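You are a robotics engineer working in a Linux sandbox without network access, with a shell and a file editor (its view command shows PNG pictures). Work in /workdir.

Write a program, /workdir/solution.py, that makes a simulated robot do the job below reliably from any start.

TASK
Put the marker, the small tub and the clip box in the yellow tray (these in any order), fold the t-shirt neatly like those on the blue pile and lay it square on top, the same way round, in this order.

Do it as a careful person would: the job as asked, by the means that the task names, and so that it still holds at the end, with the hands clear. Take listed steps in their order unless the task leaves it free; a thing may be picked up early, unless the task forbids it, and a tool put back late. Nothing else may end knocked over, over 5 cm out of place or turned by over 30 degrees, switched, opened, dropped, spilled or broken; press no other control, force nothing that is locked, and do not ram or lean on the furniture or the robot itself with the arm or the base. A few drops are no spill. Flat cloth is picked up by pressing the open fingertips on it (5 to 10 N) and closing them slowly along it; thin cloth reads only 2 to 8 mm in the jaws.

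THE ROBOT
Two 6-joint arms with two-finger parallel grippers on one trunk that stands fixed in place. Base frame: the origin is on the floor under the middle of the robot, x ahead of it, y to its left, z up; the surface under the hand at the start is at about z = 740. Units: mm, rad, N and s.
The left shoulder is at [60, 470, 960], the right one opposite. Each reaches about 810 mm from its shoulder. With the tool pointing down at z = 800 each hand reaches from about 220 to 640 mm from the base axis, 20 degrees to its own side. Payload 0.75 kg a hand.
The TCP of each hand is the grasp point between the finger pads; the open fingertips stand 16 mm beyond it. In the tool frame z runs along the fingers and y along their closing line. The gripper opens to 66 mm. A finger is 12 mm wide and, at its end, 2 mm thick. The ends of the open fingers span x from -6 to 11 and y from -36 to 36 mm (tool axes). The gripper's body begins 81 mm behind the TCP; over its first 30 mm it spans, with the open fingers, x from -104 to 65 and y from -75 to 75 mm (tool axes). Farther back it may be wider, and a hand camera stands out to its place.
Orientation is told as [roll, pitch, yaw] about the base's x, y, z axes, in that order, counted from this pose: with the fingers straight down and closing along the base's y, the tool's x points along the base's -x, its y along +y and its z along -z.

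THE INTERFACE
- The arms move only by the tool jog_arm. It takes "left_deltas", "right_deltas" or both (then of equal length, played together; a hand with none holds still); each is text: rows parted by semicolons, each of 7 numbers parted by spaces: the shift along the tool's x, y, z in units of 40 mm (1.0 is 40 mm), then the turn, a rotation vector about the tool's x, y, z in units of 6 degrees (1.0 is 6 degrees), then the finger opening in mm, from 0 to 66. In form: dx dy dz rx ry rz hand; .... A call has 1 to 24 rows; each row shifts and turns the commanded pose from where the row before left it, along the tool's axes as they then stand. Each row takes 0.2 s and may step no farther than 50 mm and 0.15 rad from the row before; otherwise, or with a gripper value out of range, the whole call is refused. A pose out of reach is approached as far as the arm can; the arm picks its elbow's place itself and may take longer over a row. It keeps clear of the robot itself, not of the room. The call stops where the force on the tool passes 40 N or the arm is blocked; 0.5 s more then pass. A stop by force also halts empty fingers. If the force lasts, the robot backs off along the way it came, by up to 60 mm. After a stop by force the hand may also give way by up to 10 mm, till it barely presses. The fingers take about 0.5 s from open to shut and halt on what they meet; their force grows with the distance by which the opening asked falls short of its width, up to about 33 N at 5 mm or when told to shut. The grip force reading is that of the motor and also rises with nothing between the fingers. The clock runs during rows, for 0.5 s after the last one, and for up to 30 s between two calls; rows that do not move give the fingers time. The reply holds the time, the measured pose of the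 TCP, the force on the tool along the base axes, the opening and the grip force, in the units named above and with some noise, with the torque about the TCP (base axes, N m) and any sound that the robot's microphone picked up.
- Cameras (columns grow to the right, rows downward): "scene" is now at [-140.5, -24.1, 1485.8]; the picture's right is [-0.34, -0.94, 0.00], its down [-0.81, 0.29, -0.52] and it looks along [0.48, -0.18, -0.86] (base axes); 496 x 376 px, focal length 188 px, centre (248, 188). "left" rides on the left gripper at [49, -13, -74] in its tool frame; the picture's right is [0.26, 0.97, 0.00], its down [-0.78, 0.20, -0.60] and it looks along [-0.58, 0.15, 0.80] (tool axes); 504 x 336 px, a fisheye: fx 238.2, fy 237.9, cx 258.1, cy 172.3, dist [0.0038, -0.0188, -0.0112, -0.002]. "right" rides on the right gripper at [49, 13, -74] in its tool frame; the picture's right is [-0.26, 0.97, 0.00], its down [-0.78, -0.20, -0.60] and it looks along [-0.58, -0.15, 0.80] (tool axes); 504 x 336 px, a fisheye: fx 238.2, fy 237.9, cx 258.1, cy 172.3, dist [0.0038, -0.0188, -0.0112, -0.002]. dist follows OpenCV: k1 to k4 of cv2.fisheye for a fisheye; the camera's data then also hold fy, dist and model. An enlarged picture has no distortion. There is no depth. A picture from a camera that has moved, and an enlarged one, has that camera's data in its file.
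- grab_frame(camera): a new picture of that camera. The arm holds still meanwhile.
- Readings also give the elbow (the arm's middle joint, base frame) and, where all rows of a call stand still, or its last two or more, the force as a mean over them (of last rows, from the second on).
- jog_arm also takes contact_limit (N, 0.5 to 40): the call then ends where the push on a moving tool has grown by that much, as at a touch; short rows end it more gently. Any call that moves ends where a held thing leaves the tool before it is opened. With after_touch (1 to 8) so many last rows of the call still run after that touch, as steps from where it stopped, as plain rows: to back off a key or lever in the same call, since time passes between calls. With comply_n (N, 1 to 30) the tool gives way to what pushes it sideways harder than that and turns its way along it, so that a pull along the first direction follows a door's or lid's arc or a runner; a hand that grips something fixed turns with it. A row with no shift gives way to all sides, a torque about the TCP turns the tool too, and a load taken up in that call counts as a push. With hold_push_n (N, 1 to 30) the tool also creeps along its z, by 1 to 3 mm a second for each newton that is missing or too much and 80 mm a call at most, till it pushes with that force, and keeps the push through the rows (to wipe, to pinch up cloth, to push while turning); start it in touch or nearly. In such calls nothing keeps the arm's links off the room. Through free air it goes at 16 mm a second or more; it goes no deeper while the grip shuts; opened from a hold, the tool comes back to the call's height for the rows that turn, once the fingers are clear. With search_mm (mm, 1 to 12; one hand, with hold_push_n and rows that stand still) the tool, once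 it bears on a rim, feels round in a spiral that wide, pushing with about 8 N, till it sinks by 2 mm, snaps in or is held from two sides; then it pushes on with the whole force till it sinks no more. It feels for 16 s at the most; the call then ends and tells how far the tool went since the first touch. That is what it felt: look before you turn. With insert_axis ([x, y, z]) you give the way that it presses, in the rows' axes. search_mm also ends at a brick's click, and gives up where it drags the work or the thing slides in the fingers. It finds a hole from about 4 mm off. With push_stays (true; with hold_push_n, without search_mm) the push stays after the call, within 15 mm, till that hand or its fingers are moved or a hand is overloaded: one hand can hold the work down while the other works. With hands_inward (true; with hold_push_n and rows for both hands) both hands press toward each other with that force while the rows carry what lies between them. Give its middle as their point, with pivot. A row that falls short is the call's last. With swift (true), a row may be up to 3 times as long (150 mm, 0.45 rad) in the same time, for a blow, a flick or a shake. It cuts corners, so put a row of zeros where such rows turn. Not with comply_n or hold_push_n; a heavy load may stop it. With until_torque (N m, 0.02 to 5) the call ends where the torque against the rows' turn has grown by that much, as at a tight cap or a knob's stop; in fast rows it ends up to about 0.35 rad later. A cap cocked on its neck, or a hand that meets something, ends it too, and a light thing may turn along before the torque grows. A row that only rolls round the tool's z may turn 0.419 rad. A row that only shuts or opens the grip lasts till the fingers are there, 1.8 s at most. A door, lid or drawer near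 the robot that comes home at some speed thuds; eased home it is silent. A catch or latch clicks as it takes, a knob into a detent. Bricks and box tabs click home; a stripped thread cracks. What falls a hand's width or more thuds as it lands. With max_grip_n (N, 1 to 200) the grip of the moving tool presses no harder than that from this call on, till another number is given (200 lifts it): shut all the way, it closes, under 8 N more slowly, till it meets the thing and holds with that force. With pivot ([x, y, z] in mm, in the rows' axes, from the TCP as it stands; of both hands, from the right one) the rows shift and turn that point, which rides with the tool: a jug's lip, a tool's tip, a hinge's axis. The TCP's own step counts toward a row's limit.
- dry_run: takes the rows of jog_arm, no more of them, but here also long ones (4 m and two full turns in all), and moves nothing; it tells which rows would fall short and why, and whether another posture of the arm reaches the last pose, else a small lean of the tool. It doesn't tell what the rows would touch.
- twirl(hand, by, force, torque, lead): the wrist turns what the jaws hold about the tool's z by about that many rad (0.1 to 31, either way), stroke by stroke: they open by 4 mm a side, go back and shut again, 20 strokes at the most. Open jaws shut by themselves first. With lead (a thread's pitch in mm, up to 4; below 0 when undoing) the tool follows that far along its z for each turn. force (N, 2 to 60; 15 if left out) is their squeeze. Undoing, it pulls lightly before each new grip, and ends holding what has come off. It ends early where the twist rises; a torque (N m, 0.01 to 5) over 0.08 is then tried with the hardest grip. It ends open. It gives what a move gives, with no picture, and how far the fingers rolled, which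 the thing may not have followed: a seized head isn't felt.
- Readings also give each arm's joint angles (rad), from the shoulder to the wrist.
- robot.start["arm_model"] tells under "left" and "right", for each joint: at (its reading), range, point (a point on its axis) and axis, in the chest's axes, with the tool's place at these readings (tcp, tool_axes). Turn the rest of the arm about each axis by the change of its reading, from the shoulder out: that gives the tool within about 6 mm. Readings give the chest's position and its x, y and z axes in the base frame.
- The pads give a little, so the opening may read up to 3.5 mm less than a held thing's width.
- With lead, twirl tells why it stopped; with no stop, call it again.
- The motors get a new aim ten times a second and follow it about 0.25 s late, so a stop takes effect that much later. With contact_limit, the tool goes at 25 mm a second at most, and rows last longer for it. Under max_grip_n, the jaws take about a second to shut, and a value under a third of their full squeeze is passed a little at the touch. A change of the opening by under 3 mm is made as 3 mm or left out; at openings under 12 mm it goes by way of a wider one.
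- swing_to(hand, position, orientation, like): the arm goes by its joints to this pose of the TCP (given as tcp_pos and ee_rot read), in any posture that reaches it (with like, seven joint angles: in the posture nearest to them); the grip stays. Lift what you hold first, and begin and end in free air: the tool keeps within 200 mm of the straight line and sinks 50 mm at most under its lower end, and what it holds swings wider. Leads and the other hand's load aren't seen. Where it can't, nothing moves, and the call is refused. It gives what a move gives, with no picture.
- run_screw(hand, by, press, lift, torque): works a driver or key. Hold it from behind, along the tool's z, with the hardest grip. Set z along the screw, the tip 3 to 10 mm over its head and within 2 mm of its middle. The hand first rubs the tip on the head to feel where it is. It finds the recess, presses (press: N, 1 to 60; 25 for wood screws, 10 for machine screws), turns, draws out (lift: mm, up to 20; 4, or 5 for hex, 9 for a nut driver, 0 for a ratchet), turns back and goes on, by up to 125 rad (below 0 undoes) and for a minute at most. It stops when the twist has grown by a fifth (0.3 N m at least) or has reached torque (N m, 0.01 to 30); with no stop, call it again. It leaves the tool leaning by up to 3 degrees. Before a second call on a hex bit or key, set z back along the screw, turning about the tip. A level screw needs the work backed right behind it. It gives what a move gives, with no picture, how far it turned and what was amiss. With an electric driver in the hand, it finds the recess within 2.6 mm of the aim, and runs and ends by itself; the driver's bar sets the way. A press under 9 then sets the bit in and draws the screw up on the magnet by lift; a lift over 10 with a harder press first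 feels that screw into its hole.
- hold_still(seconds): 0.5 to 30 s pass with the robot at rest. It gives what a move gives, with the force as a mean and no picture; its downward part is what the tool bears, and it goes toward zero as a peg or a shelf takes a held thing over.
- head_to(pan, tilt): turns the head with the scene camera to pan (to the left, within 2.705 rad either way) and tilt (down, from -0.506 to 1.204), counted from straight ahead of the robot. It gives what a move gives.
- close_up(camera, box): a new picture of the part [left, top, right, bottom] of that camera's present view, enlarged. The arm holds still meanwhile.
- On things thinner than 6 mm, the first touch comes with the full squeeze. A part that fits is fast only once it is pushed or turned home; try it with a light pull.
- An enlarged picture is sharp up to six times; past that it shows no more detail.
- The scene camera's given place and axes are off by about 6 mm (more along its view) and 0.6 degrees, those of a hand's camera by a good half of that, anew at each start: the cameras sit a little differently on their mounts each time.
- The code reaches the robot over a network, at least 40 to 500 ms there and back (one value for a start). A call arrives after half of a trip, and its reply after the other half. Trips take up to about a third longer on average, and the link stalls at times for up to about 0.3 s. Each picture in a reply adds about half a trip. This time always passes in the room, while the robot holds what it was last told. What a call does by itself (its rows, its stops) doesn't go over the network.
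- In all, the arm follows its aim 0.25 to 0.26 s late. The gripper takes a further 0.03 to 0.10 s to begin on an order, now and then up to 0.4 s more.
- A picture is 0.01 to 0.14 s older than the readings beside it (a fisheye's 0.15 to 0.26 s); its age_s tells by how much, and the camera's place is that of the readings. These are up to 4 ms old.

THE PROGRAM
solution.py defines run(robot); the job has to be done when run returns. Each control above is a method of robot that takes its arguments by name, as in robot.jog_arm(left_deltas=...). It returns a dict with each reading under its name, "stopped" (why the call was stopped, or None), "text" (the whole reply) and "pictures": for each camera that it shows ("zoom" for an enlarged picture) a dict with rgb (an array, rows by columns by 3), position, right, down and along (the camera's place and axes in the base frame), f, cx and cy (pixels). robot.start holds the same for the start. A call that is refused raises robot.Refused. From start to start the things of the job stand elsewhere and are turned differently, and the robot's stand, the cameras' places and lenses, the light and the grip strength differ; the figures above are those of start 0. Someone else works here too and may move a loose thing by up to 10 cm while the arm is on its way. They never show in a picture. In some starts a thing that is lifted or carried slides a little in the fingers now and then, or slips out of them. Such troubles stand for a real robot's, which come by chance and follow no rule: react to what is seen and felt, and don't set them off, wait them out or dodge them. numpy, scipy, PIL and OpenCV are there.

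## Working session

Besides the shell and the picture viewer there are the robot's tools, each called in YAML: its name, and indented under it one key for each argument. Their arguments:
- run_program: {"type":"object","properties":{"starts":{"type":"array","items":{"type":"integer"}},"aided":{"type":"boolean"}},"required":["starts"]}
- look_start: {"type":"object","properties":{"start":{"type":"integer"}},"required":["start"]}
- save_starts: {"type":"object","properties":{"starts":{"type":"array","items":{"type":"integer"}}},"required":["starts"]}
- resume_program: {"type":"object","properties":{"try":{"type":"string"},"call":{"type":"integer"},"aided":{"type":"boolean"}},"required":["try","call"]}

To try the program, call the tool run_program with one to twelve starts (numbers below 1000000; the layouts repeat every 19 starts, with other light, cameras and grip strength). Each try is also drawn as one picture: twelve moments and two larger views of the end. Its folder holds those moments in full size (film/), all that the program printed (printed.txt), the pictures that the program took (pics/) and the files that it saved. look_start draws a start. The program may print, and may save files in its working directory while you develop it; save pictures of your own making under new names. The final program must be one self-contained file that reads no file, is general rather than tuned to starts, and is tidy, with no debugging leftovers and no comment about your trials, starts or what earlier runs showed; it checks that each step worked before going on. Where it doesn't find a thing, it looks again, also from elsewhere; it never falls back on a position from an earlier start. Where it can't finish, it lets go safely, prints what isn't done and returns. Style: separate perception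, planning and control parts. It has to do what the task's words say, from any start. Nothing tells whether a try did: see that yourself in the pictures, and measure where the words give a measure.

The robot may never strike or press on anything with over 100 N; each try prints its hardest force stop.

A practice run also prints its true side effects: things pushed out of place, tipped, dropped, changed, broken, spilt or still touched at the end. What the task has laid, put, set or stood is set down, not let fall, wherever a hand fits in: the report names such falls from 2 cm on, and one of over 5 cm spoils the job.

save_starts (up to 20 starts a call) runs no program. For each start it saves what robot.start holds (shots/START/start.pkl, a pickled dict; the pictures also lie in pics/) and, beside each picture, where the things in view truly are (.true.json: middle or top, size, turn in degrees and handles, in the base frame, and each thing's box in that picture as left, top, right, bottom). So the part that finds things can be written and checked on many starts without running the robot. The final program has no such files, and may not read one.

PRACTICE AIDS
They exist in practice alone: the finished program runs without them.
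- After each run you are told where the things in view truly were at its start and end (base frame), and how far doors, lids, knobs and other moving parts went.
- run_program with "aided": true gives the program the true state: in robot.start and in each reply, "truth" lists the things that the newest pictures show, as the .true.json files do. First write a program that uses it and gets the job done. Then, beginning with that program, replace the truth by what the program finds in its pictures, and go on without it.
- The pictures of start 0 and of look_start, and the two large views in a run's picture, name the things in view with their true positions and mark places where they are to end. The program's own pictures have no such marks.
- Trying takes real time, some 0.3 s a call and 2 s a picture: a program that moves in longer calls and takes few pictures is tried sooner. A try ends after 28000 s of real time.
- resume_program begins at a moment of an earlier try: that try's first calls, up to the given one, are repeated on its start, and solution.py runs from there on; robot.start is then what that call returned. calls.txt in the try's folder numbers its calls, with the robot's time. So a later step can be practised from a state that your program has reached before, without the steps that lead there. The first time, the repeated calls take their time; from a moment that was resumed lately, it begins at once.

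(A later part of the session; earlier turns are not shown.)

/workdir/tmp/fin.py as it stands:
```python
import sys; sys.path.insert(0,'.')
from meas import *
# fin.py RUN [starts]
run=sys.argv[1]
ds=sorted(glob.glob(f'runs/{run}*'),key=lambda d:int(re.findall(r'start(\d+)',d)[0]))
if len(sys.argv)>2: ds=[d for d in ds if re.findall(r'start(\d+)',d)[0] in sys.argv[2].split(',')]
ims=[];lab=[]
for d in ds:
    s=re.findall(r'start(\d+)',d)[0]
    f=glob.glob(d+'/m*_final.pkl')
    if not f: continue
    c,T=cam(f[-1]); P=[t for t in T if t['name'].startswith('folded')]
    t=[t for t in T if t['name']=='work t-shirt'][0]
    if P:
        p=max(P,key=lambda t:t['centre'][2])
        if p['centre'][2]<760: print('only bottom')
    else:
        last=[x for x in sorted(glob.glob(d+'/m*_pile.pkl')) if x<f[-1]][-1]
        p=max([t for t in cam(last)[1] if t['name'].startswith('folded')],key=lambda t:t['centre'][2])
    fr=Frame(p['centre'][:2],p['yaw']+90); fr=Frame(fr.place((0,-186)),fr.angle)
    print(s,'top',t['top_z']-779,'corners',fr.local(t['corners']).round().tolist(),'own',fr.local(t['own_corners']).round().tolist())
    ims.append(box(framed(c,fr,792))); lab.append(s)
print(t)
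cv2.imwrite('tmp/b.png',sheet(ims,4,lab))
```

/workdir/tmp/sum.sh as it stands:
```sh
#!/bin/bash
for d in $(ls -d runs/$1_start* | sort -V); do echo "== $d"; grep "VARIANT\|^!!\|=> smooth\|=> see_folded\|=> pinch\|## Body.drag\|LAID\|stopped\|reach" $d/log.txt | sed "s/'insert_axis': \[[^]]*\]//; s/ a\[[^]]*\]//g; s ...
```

run_program:
  starts: [43,44,45,46,47,48,49,50,51,52,53,54]
  aided: true

```text
start 43: the program ran to its end; ended at 316 s after 253 calls; force stops 5, the hardest at 40 N; side effects: none; picture: runs/026_start43/film.png
truly, at the start (base frame, mm): marker middle [654.0, 100.0, 750.0], turned -79.0 degrees; yellow tray top [372.0, 147.0, 744.0], turned -89.0 degrees; small tub middle [512.0, 208.0, 763.0], turned -58.0 degrees; clip box middle [518.0, 118.0, 754.0], turned -90.0 degrees; work t-shirt middle [543.0, -171.0, 757.0], its own corners (two of the hem, then the upper outer ends) [[769.0, -450.0, 742.0], [291.0, -436.0, 742.0], [457.0, 14.0, 743.0], [637.0, -1.0, 741.0]], the middle of its top edge [566.0, -48.0, 776.0], 49% lying open; yellow tray middle [372.0, 147.0, 755.0], turned -89.0 degrees
truly, at the end (base frame, mm): marker middle [416.0, 156.0, 754.0], turned -90.0 degrees; yellow tray top [376.0, 152.0, 744.0], turned -90.0 degrees; small tub middle [347.0, 202.0, 767.0], turned -72.0 degrees; clip box middle [356.0, 112.0, 758.0], turned -89.0 degrees; work t-shirt middle [576.0, -233.0, 772.0], its own corners (two of the hem, then the upper outer ends) [[573.0, -123.0, 761.0], [496.0, -224.0, 742.0], [479.0, -80.0, 760.0], [496.0, -320.0, 741.0]], the middle of its top edge [620.0, -176.0, 763.0], 17% lying open; folded blue t-shirt middle [543.0, -707.0, 769.0], turned -105.0 degrees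; folded blue t-shirt middle [558.0, -701.0, 749.0], turned -107.0 degrees; yellow tray middle [376.0, 152.0, 755.0], turned -90.0 degrees
Not done: the t-shirt is not folded neatly on the pile (the t-shirt is not in both hands).

start 44: the program ran to its end; ended at 419 s after 245 calls; force stops 0; side effects: none; picture: runs/026_start44/film.png
truly, at the start (base frame, mm): marker middle [624.0, 193.0, 750.0], turned -71.0 degrees; yellow tray top [365.0, 190.0, 744.0], turned -90.0 degrees; small tub middle [505.0, 253.0, 763.0], turned -78.0 degrees; clip box middle [510.0, 139.0, 754.0], turned -102.0 degrees; work t-shirt middle [543.0, -171.0, 757.0], its own corners (two of the hem, then the upper outer ends) [[769.0, -449.0, 742.0], [292.0, -436.0, 742.0], [457.0, 14.0, 743.0], [637.0, 0.0, 741.0]], the middle of its top edge [566.0, -48.0, 776.0], 49% lying open; yellow tray middle [365.0, 190.0, 755.0], turned -90.0 degrees
truly, at the end (base frame, mm): marker middle [402.0, 188.0, 754.0], turned -89.0 degrees; yellow tray top [364.0, 191.0, 744.0], turned -90.0 degrees; small tub middle [338.0, 238.0, 767.0], turned -90.0 degrees; clip box middle [336.0, 146.0, 758.0], turned -88.0 degrees; work t-shirt middle [577.0, -764.0, 790.0], its own corners (two of the hem, then the upper outer ends) [[712.0, -643.0, 781.0], [657.0, -738.0, 781.0], [580.0, -718.0, 780.0], [651.0, -783.0, 789.0]], the middle of its top edge [757.0, -707.0, 781.0], 31% lying open; yellow tray middle [364.0, 191.0, 755.0], turned -90.0 degrees; folded blue t-shirt middle [597.0, -746.0, 769.0], turned -74.0 degrees; folded blue t-shirt middle [607.0, -735.0, 749.0], turned -76.0 degrees

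start 45: the program ran to its end; ended at 323 s after 242 calls; force stops 0; side effects: none; picture: runs/026_start45/film.png
truly, at the start (base frame, mm): marker middle [575.0, 169.0, 750.0], turned -88.0 degrees; yellow tray top [344.0, 221.0, 744.0], turned -91.0 degrees; small tub middle [502.0, 232.0, 763.0], turned -48.0 degrees; clip box middle [497.0, 105.0, 754.0], turned -74.0 degrees; work t-shirt middle [543.0, -171.0, 757.0], its own corners (two of the hem, then the upper outer ends) [[769.0, -450.0, 742.0], [291.0, -436.0, 742.0], [457.0, 14.0, 743.0], [637.0, -1.0, 741.0]], the middle of its top edge [566.0, -48.0, 776.0], 49% lying open; yellow tray middle [344.0, 221.0, 755.0], turned -91.0 degrees
truly, at the end (base frame, mm): marker middle [376.0, 221.0, 754.0], turned -91.0 degrees; yellow tray top [344.0, 222.0, 744.0], turned -91.0 degrees; small tub middle [316.0, 267.0, 767.0], turned -56.0 degrees; clip box middle [318.0, 172.0, 758.0], turned -90.0 degrees; work t-shirt middle [515.0, -764.0, 790.0], its own corners (two of the hem, then the upper outer ends) [[652.0, -716.0, 783.0], [624.0, -796.0, 781.0], [563.0, -723.0, 780.0], [584.0, -816.0, 791.0]], the middle of its top edge [706.0, -767.0, 781.0], 31% lying open; yellow tray middle [344.0, 222.0, 755.0], turned -91.0 degrees; folded blue t-shirt middle [536.0, -760.0, 769.0], turned -94.0 degrees; folded blue t-shirt middle [552.0, -765.0, 749.0], turned -96.0 degrees

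start 46: the program ran to its end; ended at 366 s after 255 calls; force stops 0; side effects: none; picture: runs/026_start46/film.png
truly, at the start (base frame, mm): marker middle [607.0, 118.0, 750.0], turned -75.0 degrees; yellow tray top [351.0, 147.0, 744.0], turned -90.0 degrees; small tub middle [510.0, 242.0, 763.0], turned -72.0 degrees; clip box middle [497.0, 83.0, 754.0], turned -129.0 degrees; work t-shirt middle [543.0, -171.0, 757.0], its own corners (two of the hem, then the upper outer ends) [[769.0, -450.0, 742.0], [291.0, -436.0, 742.0], [457.0, 14.0, 743.0], [637.0, -1.0, 741.0]], the middle of its top edge [566.0, -48.0, 776.0], 49% lying open; yellow tray middle [351.0, 147.0, 755.0], turned -90.0 degrees
truly, at the end (base frame, mm): marker middle [379.0, 151.0, 754.0], turned -94.0 degrees; yellow tray top [345.0, 148.0, 744.0], turned -91.0 degrees; small tub middle [320.0, 200.0, 767.0], turned -90.0 degrees; clip box middle [321.0, 104.0, 758.0], turned -91.0 degrees; work t-shirt middle [608.0, -747.0, 790.0], its own corners (two of the hem, then the upper outer ends) [[735.0, -693.0, 781.0], [739.0, -781.0, 781.0], [664.0, -697.0, 784.0], [642.0, -788.0, 792.0]], the middle of its top edge [800.0, -742.0, 781.0], 30% lying open; yellow tray middle [345.0, 148.0, 755.0], turned -91.0 degrees; folded blue t-shirt middle [624.0, -739.0, 769.0], turned -93.0 degrees

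start 47: the program ran to its end; ended at 324 s after 244 calls; force stops 0; side effects: none; picture: runs/026_start47/film.png
truly, at the start (base frame, mm): marker middle [611.0, 139.0, 750.0], turned -60.0 degrees; yellow tray top [363.0, 180.0, 744.0], turned -95.0 degrees; small tub middle [508.0, 205.0, 763.0], turned -96.0 degrees; clip box middle [517.0, 125.0, 754.0], turned -87.0 degrees; work t-shirt middle [543.0, -171.0, 757.0], its own corners (two of the hem, then the upper outer ends) [[769.0, -450.0, 742.0], [291.0, -436.0, 742.0], [457.0, 14.0, 743.0], [637.0, -1.0, 741.0]], the middle of its top edge [566.0, -48.0, 776.0], 49% lying open; yellow tray middle [363.0, 180.0, 755.0], turned -95.0 degrees
truly, at the end (base frame, mm): marker middle [405.0, 184.0, 754.0], turned -93.0 degrees; yellow tray top [364.0, 182.0, 744.0], turned -93.0 degrees; small tub middle [338.0, 234.0, 767.0], turned -105.0 degrees; clip box middle [337.0, 140.0, 758.0], turned -92.0 degrees; work t-shirt middle [505.0, -715.0, 791.0], its own corners (two of the hem, then the upper outer ends) [[644.0, -698.0, 782.0], [578.0, -730.0, 785.0], [579.0, -680.0, 780.0], [552.0, -745.0, 800.0]], the middle of its top edge [696.0, -759.0, 781.0], 31% lying open; folded blue t-shirt middle [527.0, -714.0, 769.0], turned -105.0 degrees; yellow tray middle [364.0, 182.0, 755.0], turned -93.0 degrees; folded blue t-shirt middle [541.0, -710.0, 749.0], turned -108.0 degrees

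start 48: the program ran to its end; ended at 351 s after 241 calls; force stops 0; side effects: none; picture: runs/026_start48/film.png
truly, at the start (base frame, mm): marker middle [663.0, 112.0, 750.0], turned -53.0 degrees; yellow tray top [344.0, 156.0, 744.0], turned -88.0 degrees; small tub middle [493.0, 211.0, 763.0], turned -82.0 degrees; clip box middle [498.0, 64.0, 754.0], turned -114.0 degrees; work t-shirt middle [543.0, -171.0, 757.0], its own corners (two of the hem, then the upper outer ends) [[769.0, -449.0, 742.0], [292.0, -436.0, 742.0], [457.0, 14.0, 743.0], [637.0, 0.0, 741.0]], the middle of its top edge [566.0, -48.0, 776.0], 49% lying open; yellow tray middle [344.0, 156.0, 755.0], turned -88.0 degrees
truly, at the end (base frame, mm): marker middle [392.0, 167.0, 754.0], turned -90.0 degrees; yellow tray top [354.0, 163.0, 744.0], turned -89.0 degrees; small tub middle [327.0, 213.0, 767.0], turned -98.0 degrees; clip box middle [332.0, 115.0, 758.0], turned -89.0 degrees; work t-shirt middle [544.0, -765.0, 784.0], its own corners (two of the hem, then the upper outer ends) [[535.0, -865.0, 791.0], [392.0, -779.0, 759.0], [609.0, -691.0, 780.0], [676.0, -763.0, 786.0]], the middle of its top edge [781.0, -702.0, 781.0], 36% lying open; yellow tray middle [354.0, 163.0, 755.0], turned -89.0 degrees; folded blue t-shirt middle [608.0, -721.0, 769.0], turned -79.0 degrees; folded blue t-shirt middle [624.0, -710.0, 749.0], turned -79.0 degrees

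start 49: the program ran to its end; ended at 316 s after 245 calls; force stops 0; side effects: none; picture: runs/026_start49/film.png
truly, at the start (base frame, mm): marker middle [648.0, 130.0, 750.0], turned -104.0 degrees; yellow tray top [355.0, 179.0, 744.0], turned -95.0 degrees; small tub middle [510.0, 251.0, 763.0], turned -66.0 degrees; clip box middle [512.0, 145.0, 754.0], turned -102.0 degrees; work t-shirt middle [543.0, -171.0, 757.0], its own corners (two of the hem, then the upper outer ends) [[769.0, -450.0, 742.0], [291.0, -436.0, 742.0], [457.0, 14.0, 743.0], [637.0, -1.0, 741.0]], the middle of its top edge [566.0, -48.0, 776.0], 49% lying open; yellow tray middle [355.0, 179.0, 755.0], turned -95.0 degrees
truly, at the end (base frame, mm): marker middle [393.0, 174.0, 754.0], turned -95.0 degrees; yellow tray top [351.0, 178.0, 744.0], turned -95.0 degrees; small tub middle [330.0, 229.0, 767.0], turned -81.0 degrees; clip box middle [326.0, 134.0, 758.0], turned -95.0 degrees; work t-shirt middle [597.0, -711.0, 790.0], its own corners (two of the hem, then the upper outer ends) [[737.0, -683.0, 780.0], [712.0, -760.0, 780.0], [654.0, -672.0, 780.0], [642.0, -767.0, 791.0]], the middle of its top edge [786.0, -734.0, 781.0], 30% lying open; yellow tray middle [351.0, 178.0, 755.0], turned -95.0 degrees; folded blue t-shirt middle [614.0, -701.0, 769.0], turned -100.0 degrees; folded blue t-shirt middle [630.0, -697.0, 749.0], turned -102.0 degrees

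start 50: the program ran to its end; ended at 320 s after 242 calls; force stops 0; side effects: none; picture: runs/026_start50/film.png
truly, at the start (base frame, mm): marker middle [583.0, 180.0, 750.0], turned -80.0 degrees; yellow tray top [341.0, 148.0, 744.0], turned -90.0 degrees; small tub middle [494.0, 215.0, 763.0], turned -68.0 degrees; clip box middle [510.0, 115.0, 754.0], turned -120.0 degrees; work t-shirt middle [543.0, -171.0, 757.0], its own corners (two of the hem, then the upper outer ends) [[769.0, -450.0, 742.0], [291.0, -436.0, 742.0], [457.0, 14.0, 743.0], [637.0, -1.0, 741.0]], the middle of its top edge [566.0, -48.0, 776.0], 49% lying open; yellow tray middle [341.0, 148.0, 755.0], turned -90.0 degrees
truly, at the end (base frame, mm): marker middle [373.0, 148.0, 754.0], turned -91.0 degrees; yellow tray top [332.0, 149.0, 744.0], turned -90.0 degrees; small tub middle [308.0, 197.0, 767.0], turned -82.0 degrees; clip box middle [310.0, 102.0, 758.0], turned -91.0 degrees; work t-shirt middle [604.0, -744.0, 789.0], its own corners (two of the hem, then the upper outer ends) [[709.0, -678.0, 785.0], [711.0, -749.0, 784.0], [661.0, -683.0, 780.0], [670.0, -785.0, 789.0]], the middle of its top edge [766.0, -723.0, 781.0], 30% lying open; yellow tray middle [332.0, 149.0, 755.0], turned -90.0 degrees; folded blue t-shirt middle [619.0, -738.0, 769.0], turned -82.0 degrees

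start 51: the program ran to its end; ended at 325 s after 247 calls; force stops 0; side effects: none; picture: runs/026_start51/film.png
truly, at the start (base frame, mm): marker middle [649.0, 169.0, 750.0], turned -111.0 degrees; yellow tray top [356.0, 181.0, 744.0], turned -93.0 degrees; small tub middle [513.0, 242.0, 763.0], turned -96.0 degrees; clip box middle [493.0, 75.0, 754.0], turned -129.0 degrees; work t-shirt middle [543.0, -171.0, 757.0], its own corners (two of the hem, then the upper outer ends) [[769.0, -449.0, 742.0], [292.0, -436.0, 742.0], [457.0, 14.0, 743.0], [637.0, 0.0, 741.0]], the middle of its top edge [566.0, -48.0, 776.0], 49% lying open; yellow tray middle [356.0, 181.0, 755.0], turned -93.0 degrees
truly, at the end (base frame, mm): marker middle [387.0, 179.0, 754.0], turned -91.0 degrees; yellow tray top [353.0, 180.0, 744.0], turned -92.0 degrees; small tub middle [330.0, 231.0, 767.0], turned -109.0 degrees; clip box middle [325.0, 134.0, 758.0], turned -93.0 degrees; work t-shirt middle [481.0, -739.0, 791.0], its own corners (two of the hem, then the upper outer ends) [[602.0, -661.0, 783.0], [591.0, -755.0, 786.0], [548.0, -684.0, 780.0], [536.0, -752.0, 797.0]], the middle of its top edge [669.0, -705.0, 782.0], 30% lying open; folded blue t-shirt middle [493.0, -732.0, 769.0], turned -84.0 degrees; folded blue t-shirt middle [508.0, -723.0, 749.0], turned -87.0 degrees; yellow tray middle [353.0, 180.0, 755.0], turned -92.0 degrees

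start 52: the program ran to its end; ended at 332 s after 250 calls; force stops 0; side effects: none; picture: runs/026_start52/film.png
truly, at the start (base frame, mm): marker middle [619.0, 189.0, 750.0], turned -68.0 degrees; yellow tray top [376.0, 238.0, 744.0], turned -91.0 degrees; small tub middle [513.0, 254.0, 763.0], turned -90.0 degrees; clip box middle [504.0, 74.0, 754.0], turned -117.0 degrees; work t-shirt middle [543.0, -171.0, 757.0], its own corners (two of the hem, then the upper outer ends) [[769.0, -450.0, 742.0], [291.0, -436.0, 742.0], [457.0, 14.0, 743.0], [637.0, -1.0, 741.0]], the middle of its top edge [566.0, -48.0, 776.0], 49% lying open; yellow tray middle [376.0, 238.0, 755.0], turned -91.0 degrees
truly, at the end (base frame, mm): marker middle [424.0, 235.0, 754.0], turned -90.0 degrees; yellow tray top [387.0, 238.0, 744.0], turned -91.0 degrees; small tub middle [360.0, 289.0, 767.0], turned -95.0 degrees; clip box middle [357.0, 193.0, 758.0], turned -92.0 degrees; work t-shirt middle [625.0, -739.0, 790.0], its own corners (two of the hem, then the upper outer ends) [[723.0, -702.0, 785.0], [745.0, -778.0, 781.0], [690.0, -722.0, 780.0], [667.0, -784.0, 790.0]], the middle of its top edge [814.0, -697.0, 781.0], 30% lying open; yellow tray middle [387.0, 238.0, 755.0], turned -91.0 degrees; folded blue t-shirt middle [634.0, -727.0, 769.0], turned -85.0 degrees; folded blue t-shirt middle [650.0, -714.0, 749.0], turned -87.0 degrees

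start 53: the program ran to its end; ended at 341 s after 238 calls; force stops 0; side effects: none; picture: runs/026_start53/film.png
truly, at the start (base frame, mm): marker middle [667.0, 120.0, 750.0], turned -59.0 degrees; yellow tray top [363.0, 238.0, 744.0], turned -92.0 degrees; small tub middle [506.0, 234.0, 763.0], turned -64.0 degrees; clip box middle [488.0, 55.0, 754.0], turned -92.0 degrees; work t-shirt middle [543.0, -171.0, 757.0], its own corners (two of the hem, then the upper outer ends) [[769.0, -449.0, 742.0], [292.0, -436.0, 742.0], [457.0, 14.0, 743.0], [637.0, 0.0, 741.0]], the middle of its top edge [566.0, -48.0, 776.0], 49% lying open; yellow tray middle [363.0, 238.0, 755.0], turned -92.0 degrees
truly, at the end (base frame, mm): marker middle [410.0, 242.0, 754.0], turned -95.0 degrees; yellow tray top [373.0, 237.0, 744.0], turned -92.0 degrees; small tub middle [349.0, 291.0, 767.0], turned -70.0 degrees; clip box middle [348.0, 193.0, 758.0], turned -93.0 degrees; work t-shirt middle [544.0, -717.0, 790.0], its own corners (two of the hem, then the upper outer ends) [[698.0, -713.0, 786.0], [614.0, -743.0, 790.0], [595.0, -673.0, 780.0], [619.0, -784.0, 792.0]], the middle of its top edge [723.0, -799.0, 781.0], 30% lying open; yellow tray middle [373.0, 237.0, 755.0], turned -92.0 degrees; folded blue t-shirt middle [568.0, -725.0, 769.0], turned -111.0 degrees; folded blue t-shirt middle [581.0, -720.0, 749.0], turned -114.0 degrees

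start 54: the program ran to its end; ended at 306 s after 258 calls; force stops 0; side effects: none; picture: runs/026_start54/film.png
truly, at the start (base frame, mm): marker middle [680.0, 152.0, 750.0], turned -58.0 degrees; yellow tray top [363.0, 206.0, 744.0], turned -96.0 degrees; small tub middle [499.0, 218.0, 763.0], turned -67.0 degrees; clip box middle [495.0, 97.0, 754.0], turned -104.0 degrees; work t-shirt middle [543.0, -171.0, 757.0], its own corners (two of the hem, then the upper outer ends) [[769.0, -450.0, 742.0], [291.0, -436.0, 742.0], [457.0, 14.0, 743.0], [637.0, -1.0, 741.0]], the middle of its top edge [566.0, -48.0, 776.0], 49% lying open; yellow tray middle [363.0, 206.0, 755.0], turned -96.0 degrees
truly, at the end (base frame, mm): marker middle [410.0, 203.0, 754.0], turned -98.0 degrees; yellow tray top [372.0, 204.0, 744.0], turned -95.0 degrees; small tub middle [347.0, 256.0, 767.0], turned -72.0 degrees; clip box middle [340.0, 160.0, 758.0], turned -94.0 degrees; work t-shirt middle [559.0, -740.0, 791.0], its own corners (two of the hem, then the upper outer ends) [[690.0, -652.0, 780.0], [660.0, -724.0, 781.0], [602.0, -687.0, 780.0], [616.0, -778.0, 793.0]], the middle of its top edge [743.0, -687.0, 781.0], 30% lying open; yellow tray middle [372.0, 204.0, 755.0], turned -95.0 degrees; folded blue t-shirt middle [574.0, -732.0, 769.0], turned -78.0 degrees; folded blue t-shirt middle [587.0, -720.0, 749.0], turned -81.0 degrees
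```

```bash
cd /workdir; tmp/sum.sh 026 170; python3 tmp/tab.py 026 | cut -c1-330; python3 tmp/fin.py 026 | cut -c1-200 | head -12
```

```text
== runs/026_start43
  #90 t=96.9 r=95 n=1 {'max_grip_n': 15} L[652.  95. 751.] e[0. 0. 0.] F[ 1. -1.  0.] w38.4 stopped in row 1 (left hand): the force on the tool passed its limit at 40 N 
=> pinch {left:H(419,-6;-41;[ 4. -4.]), right:H(320,-404;-22;[-9.  3.])}
  #156 t=174.0 r=362 n=9 {'swift': True} L[424.  51. 868.] e[0. 0. 0.] F[-3.  4. -2.] w3.0 R[ 342. -399.  950.] e[0. 0. 0.] F[-1. -0.  1.] w4.6 stopped in row 4 (left han
!! Folding shake_out Mishap('the hands were stopped with the t-shirt')
=> pinch {left:H(500,40;-36;[ 9. -6.]), right:H(388,-340;8;[-0. -0.])}
## Body.drag ({left:H(680,298;8;[22.  3.]), right:H(666,-95;23;[37. 16.])}, {left:H(680,298;8;[22.  3.]), right:H(683,-216;23;[37. 16.])}, 4, 8) call 181 t 213.0 real 839
## Body.drag ({left:H(697,265;5;[32.  3.]), right:H(710,-177;20;[37. 13.])}, {left:H(697,265;5;[32.  3.]), right:H(716,-245;20;[37. 13.])}, 4, 8) call 194 t 229.2 real 93
=> smooth F(539,361;94.4)
!! Folding fold_across Mishap('a place on the cloth is out of reach')
  #210 t=248.7 r=1022 n=6 {'swift': True} L[276. 247. 852.] e[0. 0. 0.] F[ 4. -4. -1.] w46.7 R[282.  45. 843.] e[0. 0. 0.] F[ 4.  7. -2.] w55.9 stopped in row 6 (right ha
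  #211 t=250.1 r=1023 n=2 {} L[289. 239. 792.] e[0. 0. 0.] F[ 1. -1. -4.] w46.7 R[293.  54. 784.] e[0. 0. 0.] F[ 2.  7. -1.] w55.9 stopped in row 2 (right hand): the forc
  #212 t=251.6 r=1027 n=3 {} L[291. 238. 757.] e[0. 0. 0.] F[ 1. -1. -4.] w46.7 R[292.  55. 750.] e[0. 0. 0.] F[-0.  0.  0.] w55.9 stopped in row 3 (right hand): the forc
  #219 t=261.8 r=1113 n=2 {} L[284. 247. 767.] e[0. 0. 0.] F[ 0.  1. -1.] w61.9 R[290.  61. 761.] e[0. 0. 0.] F[-3. -6.  0.] w61.6 stopped in row 2 (left hand): the arm w
  #220 t=263.3 r=1123 n=2 {} L[290. 240. 748.] e[0. 0. 0.] F[-1.  1.  0.] w61.9 R[291.  63. 746.] e[0. 0. 0.] F[-1. -3.  5.] w61.6 stopped in row 2 (left hand): the arm w
=> pinch {left:H(276,222;-51;[-1.  2.]), right:H(276,79;58;[2. 3.])}
  #226 t=277.3 r=1316 n=12 {'swift': True} L[ 373.  190. 1185.] e[0. 0. 0.] F[ 2. -2.  2.] w0.0 R[ 369.  -95. 1175.] e[0. 0. 0.] F[-5. -4. -8.] w2.3 stopped in row 10 (ri
!! Folding shake_out Mishap('the t-shirt is not in both hands')
== runs/026_start44
=> pinch {left:H(418,-8;-41;[ 4. -4.]), right:H(318,-404;-22;[-9.  4.])}
=> smooth F(408,433;97.6)
=> pinch {left:H(629,80;-7;[36. -5.]), right:H(276,48;8;[0. 0.])}
=> see_folded (F(214,228;181.3), 371.4)
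## Body.drag ({right:H(525,-665;20;[0. 0.])}, {right:H(434,-73;-14;[0. 0.])}, 39.0, 12) call 161 t 258.8 real 956
=> see_folded (F(214,228;181.2), 371.5)
=> pinch {left:H(556,93;-179;[18.  0.]), right:H(316,100;9;[18.  3.])}
LAID F(627,-266;-22.6) print in pile frame [-0.4 -9.1] -1.9
== runs/026_start45
=> pinch {left:H(416,-8;-41;[ 4. -4.]), right:H(316,-405;-22;[-9.  4.])}
=> smooth F(407,429;96.9)
=> pinch {left:H(623,74;-8;[36. -5.]), right:H(274,47;7;[0. 0.])}
=> see_folded (F(203,245;179.4), 386.0)
## Body.drag ({right:H(500,-651;20;[0. 0.])}, {right:H(434,-73;6;[0. 0.])}, 39.0, 12) call 163 t 197.4 real 862
=> see_folded (F(203,246;179.3), 387.0)
=> pinch {left:H(556,98;-181;[16. -0.]), right:H(328,113;17;[22.  7.])}
LAID F(630,-272;-23.6) print in pile frame [ -3.9 -17.1] -2.1
== runs/026_start46
=> pinch {left:H(414,-14;-41;[ 5. -4.]), right:H(319,-402;-22;[-9.  3.])}
=> smooth F(411,414;97.1)
=> pinch {left:H(613,57;-8;[37. -5.]), right:H(276,30;7;[0. 0.])}
=> see_folded (F(213,232;181.2), 377.6)
## Body.drag ({right:H(605,-638;20;[0. 0.])}, {right:H(434,-73;10;[0. 0.])}, 39.0, 12) call 160 t 214.4 real 839
=> see_folded (F(213,231;181.4), 377.5)
=> pinch {left:H(562,96;-179;[19.  0.]), right:H(324,102;9;[22.  4.])}
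LAID F(636,-271;-21.1) print in pile frame [ -8.7 -19.2] -2.2
== runs/026_start47
=> pinch {left:H(418,-8;-41;[ 4. -4.]), right:H(322,-405;-22;[-8.  3.])}
=> smooth F(435,427;96.4)
=> pinch {left:H(624,67;-9;[38. -6.]), right:H(278,43;6;[0. 0.])}
=> see_folded (F(210,232;180.2), 383.4)
## Body.drag ({right:H(522,-604;20;[0. 0.])}, {right:H(434,-73;16;[0. 0.])}, 39.0, 12) call 164 t 203.5 real 889
=> see_folded (F(210,231;180.3), 383.3)
  #184 t=231.7 r=1018 n=2 {'max_grip_n': 200, 'hold_push_n': 10, } L[569.  86. 746.] e[ 5. -1. -0.] F[-6.  4. 13.] w7.6 R[342. 106. 745.] e[ 5.  0. -1.] F[-2. -7.  8.] w5
=> pinch {left:H(562,90;-180;[20.  0.]), right:H(331,101;8;[24.  4.])}
LAID F(639,-257;-17.4) print in pile frame [  6.9 -27.9] 2.3
== runs/026_start48
=> pinch {left:H(418,-8;-41;[ 4. -4.]), right:H(318,-404;-22;[-9.  4.])}
=> smooth F(402,429;98.5)
  #146 t=185.9 r=555 n=2 {'max_grip_n': 200, 'hold_push_n': 10, } L[635.  74. 747.] e[ 3. -3. -0.] F[ 1. -2. 12.] w3.3 R[273.  42. 746.] e[ 0.  1. -0.] F[-2. -6. 12.] w3.
=> pinch {left:H(628,79;-6;[37. -4.]), right:H(272,41;9;[0. 0.])}
=> see_folded (F(212,229;181.4), 378.7)
## Body.drag ({right:H(583,-617;20;[0. 0.])}, {right:H(434,-73;9;[0. 0.])}, 39.0, 12) call 161 t 213.5 real 886
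=> see_folded (F(212,228;181.5), 379.1)
=> pinch {left:H(562,94;-178;[20.  1.]), right:H(326,100;10;[21.  4.])}
LAID F(629,-270;-20.0) print in pile frame [-6.1 -9.1] -0.4
== runs/026_start49
=> pinch {left:H(416,-9;-41;[ 4. -4.]), right:H(319,-402;-22;[-9.  3.])}
=> smooth F(418,426;95.9)
  #146 t=161.6 r=516 n=2 {'max_grip_n': 200, 'hold_push_n': 10, } L[635.  57. 746.] e[ 5. -4. -0.] F[ 1. -2. 11.] w3.4 R[278.  46. 738.] e[ 1. -1. -1.] F[ 3.  2. 16.] w4.
=> pinch {left:H(624,66;-9;[38. -6.]), right:H(275,45;6;[0. 0.])}
=> see_folded (F(213,232;180.9), 376.5)
## Body.drag ({right:H(579,-615;20;[0. 0.])}, {right:H(434,-73;-4;[0. 0.])}, 39.0, 12) call 161 t 187.0 real 819
=> see_folded (F(213,232;181.0), 376.4)
=> pinch {left:H(559,94;-179;[18.  0.]), right:H(321,102;9;[22.  3.])}
LAID F(631,-276;-21.8) print in pile frame [-12.7 -19.2] -1.9
== runs/026_start50
=> pinch {left:H(418,-8;-41;[ 4. -4.]), right:H(318,-402;-22;[-9.  4.])}
=> smooth F(419,428;95.5)
=> pinch {left:H(627,67;-9;[38. -6.]), right:H(273,48;6;[0. 0.])}
=> see_folded (F(199,232;181.2), 391.0)
## Body.drag ({right:H(560,-639;20;[0. 0.])}, {right:H(434,-73;-7;[0. 0.])}, 39.0, 12) call 160 t 194.5 real 825
=> see_folded (F(199,232;181.2), 391.0)
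=> pinch {left:H(561,96;-179;[18.  0.]), right:H(337,104;9;[27.  4.])}
LAID F(643,-270;-21.6) print in pile frame [ -1.3 -25.9] -1.0
== runs/026_start51
=> pinch {left:H(416,-12;-41;[ 5. -4.]), right:H(320,-406;-22;[-9.  3.])}
=> smooth F(411,419;97.4)
=> pinch {left:H(622,65;-8;[38. -5.]), right:H(273,35;7;[0. 0.])}
=> see_folded (F(204,238;179.5), 385.5)
## Body.drag ({right:H(429,-650;20;[0. 0.])}, {right:H(434,-73;-16;[0. 0.])}, 39.0, 12) call 165 t 200.3 real 908
=> see_folded (F(204,238;179.5), 385.5)
=> pinch {left:H(557,92;-181;[18. -0.]), right:H(327,106;12;[22.  5.])}
LAID F(646,-260;-18.5) print in pile frame [  8.5 -27.9] 2.1
== runs/026_start52
=> pinch {left:H(416,-8;-41;[ 4. -4.]), right:H(321,-401;-22;[-8.  3.])}
=> smooth F(416,414;97.6)
=> pinch {left:H(613,58;-7;[37. -5.]), right:H(276,28;8;[0. 0.])}
=> see_folded (F(210,238;179.9), 378.5)
## Body.drag ({right:H(590,-617;20;[0. 0.])}, {right:H(434,-73;-2;[0. 0.])}, 39.0, 12) call 161 t 192.8 real 853
=> see_folded (F(210,238;179.9), 378.5)
=> pinch {left:H(557,95;-180;[17. -0.]), right:H(338,107;13;[21.  5.])}
LAID F(651,-239;-14.9) print in pile frame [ 27.9 -21.7] 4.0
== runs/026_start53
=> pinch {left:H(414,-10;-41;[ 4. -4.]), right:H(315,-401;-22;[-9.  4.])}
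=> smooth F(405,438;96.4)
=> pinch {left:H(618,80;-4;[37. -2.]), right:H(273,57;6;[0. 0.])}
=> see_folded (F(203,224;182.4), 386.6)
## Body.drag ({right:H(551,-628;20;[0. 0.])}, {right:H(434,-73;10;[0. 0.])}, 39.0, 12) call 160 t 212.7 real 832
=> see_folded (F(203,223;182.5), 386.0)
=> pinch {left:H(563,96;-177;[20.  1.]), right:H(334,98;11;[20.  4.])}
LAID F(624,-280;-24.4) print in pile frame [-17.8 -10.8] -4.8
== runs/026_start54
=> pinch {left:H(416,-6;-41;[ 4. -3.]), right:H(319,-404;-22;[-9.  3.])}
=> smooth F(472,460;90.9)
=> pinch {left:H(647,84;-14;[37. -9.]), right:H(280,93;1;[15.  0.])}
=> see_folded (F(213,224;182.8), 374.5)
## Body.drag ({right:H(509,-651;20;[0. 0.])}, {right:H(434,-73;-17;[0. 0.])}, 39.0, 12) call 173 t 189.9 real 836
=> see_folded (F(213,225;182.6), 374.0)
=> pinch {left:H(561,97;-177;[19.  1.]), right:H(319,98;11;[18.  3.])}
LAID F(637,-246;-17.8) print in pile frame [ 11.6 -21.1] 2.3
026 44  fold 372 pinchR [126. 107.] 6.8 5.3 L 5.9 3.8 endR [116.  92.] 23.0 endL [131. 335.] 14.0 neck [-3. 22.] FL [147.  36.] NL [143. 359.] own [70. 45.] [-47. 144.]
026 45  fold 387 pinchR [127. 133.] 7.7 5.1 L 6.2 4.6 endR [113. 113.] 19.0 endL [126. 345.] 16.0 neck [ 5. 18.] FL [146.  33.] NL [143. 359.] own [52. 72.] [-53. 135.]
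026 46  fold 378 pinchR [122. 116.] 6.5 5.0 L 4.1 3.4 endR [109.  94.] 18.0 endL [129. 338.] 14.0 neck [ 4. 11.] FL [132.  25.] NL [133. 367.] own [50. 76.] [-47. 167.]
026 47  fold 383 pinchR [126. 131.] 5.0 4.0 L 7.6 4.7 endR [115. 100.] 20.0 endL [128. 340.] 18.0 neck [ 0. 10.] FL [134.  21.] NL [142. 362.] own [45. 76.] [-24. 153.]
026 48  fold 379 pinchR [123. 117.] 6.2 4.4 L 8.8 4.4 endR [114.  99.] 17.0 endL [129. 344.] 16.0 neck [-10.  12.] FL [141.  39.] NL [140. 359.] own [-122.  281.] [-47. 123.]
026 49  fold 376 pinchR [125. 115.] 8.2 7.0 L 6.1 5.1 endR [112.  92.] 20.0 endL [125. 341.] 14.0 neck [ 3. 13.] FL [141.  30.] NL [138. 360.] own [43. 68.] [-56. 146.]
026 50  fold 391 pinchR [121. 141.] 6.2 4.6 L 7.8 5.1 endR [118. 119.] 23.0 endL [126. 351.] 16.0 neck [-4. 42.] FL [141.  24.] NL [140. 373.] own [48. 90.] [-51. 143.]
026 51  fold 386 pinchR [124. 130.] 6.8 5.6 L 4.0 3.6 endR [112. 106.] 18.0 endL [128. 341.] 13.0 neck [13. 10.] FL [141.  26.] NL [128. 367.] own [62. 69.] [-23. 145.]
026 52  fold 378 pinchR [123. 116.] 4.9 7.0 L 6.8 4.7 endR [117. 113.] 22.0 endL [134. 339.] 15.0 neck [17.  8.] FL [132.  36.] NL [141. 367.] own [22. 95.] [-55. 158.]
026 53  fold 386 pinchR [126. 132.] 6.6 5.4 L 5.9 5.1 endR [113. 110.] 20.0 endL [130. 347.] 14.0 neck [-13.  15.] FL [142.  31.] NL [144. 357.] own [59. 68.] [-36. 118.]
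026 54  fold 374 pinchR [123. 106.] 5.6 4.0 L 5.0 4.0 endR [118.  93.] 21.0 endL [130. 340.] 16.0 neck [11. 12.] FL [145.  28.] NL [143. 352.] own [54. 56.] [-53. 155.]
44 top 50.0 corners [[-152.0, 361.0], [-146.0, 48.0], [147.0, 36.0], [143.0, 359.0]] own [[70.0, 45.0], [-7.0, 126.0], [35.0, 194.0], [-47.0, 144.0]]
45 top 42.0 corners [[-143.0, 373.0], [-140.0, 31.0], [146.0, 33.0], [143.0, 359.0]] own [[52.0, 72.0], [-30.0, 95.0], [39.0, 162.0], [-53.0, 135.0]]
46 top 35.0 corners [[-150.0, 362.0], [-143.0, 20.0], [132.0, 25.0], [133.0, 367.0]] own [[50.0, 76.0], [-38.0, 70.0], [45.0, 148.0], [-47.0, 167.0]]
47 top 56.0 corners [[-132.0, 361.0], [-139.0, 19.0], [134.0, 21.0], [142.0, 362.0]] own [[45.0, 76.0], [-2.0, 132.0], [46.0, 144.0], [-24.0, 153.0]]
48 top 38.0 corners [[-172.0, 394.0], [-141.0, 27.0], [141.0, 39.0], [140.0, 359.0]] own [[-122.0, 281.0], [-49.0, 392.0], [34.0, 177.0], [-47.0, 123.0]]
49 top 44.0 corners [[-153.0, 355.0], [-145.0, 25.0], [141.0, 30.0], [138.0, 360.0]] own [[43.0, 68.0], [-37.0, 80.0], [39.0, 152.0], [-56.0, 146.0]]
50 top 44.0 corners [[-154.0, 356.0], [-132.0, 14.0], [141.0, 24.0], [140.0, 373.0]] own [[48.0, 90.0], [-23.0, 97.0], [50.0, 137.0], [-51.0, 143.0]]
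51 top 37.0 corners [[-138.0, 359.0], [-147.0, 18.0], [141.0, 26.0], [128.0, 367.0]] own [[62.0, 69.0], [-31.0, 90.0], [44.0, 127.0], [-23.0, 145.0]]
52 top 43.0 corners [[-166.0, 330.0], [-135.0, 24.0], [132.0, 36.0], [141.0, 367.0]] own [[22.0, 95.0], [-55.0, 79.0], [6.0, 130.0], [-55.0, 158.0]]
53 top 54.0 corners [[-141.0, 374.0], [-137.0, 35.0], [142.0, 31.0], [144.0, 357.0]] own [[59.0, 68.0], [1.0, 136.0], [59.0, 179.0], [-36.0, 118.0]]
54 top 46.0 corners [[-137.0, 365.0], [-136.0, 30.0], [145.0, 28.0], [143.0, 352.0]] own [[54.0, 56.0], [-9.0, 100.0], [39.0, 149.0], [-53.0, 155.0]]
{'name': 'work t-shirt', 'centre': [424.0, -187.0, 791.0], 'corners': [[224.0, -254.0, 807.0], [537.0, -373.0, 785.0], [640.0, -111.0, 784.0], [336.0, 3.0, 801.0]], 'top_z': 825.0, 'own_corners': [[58
```

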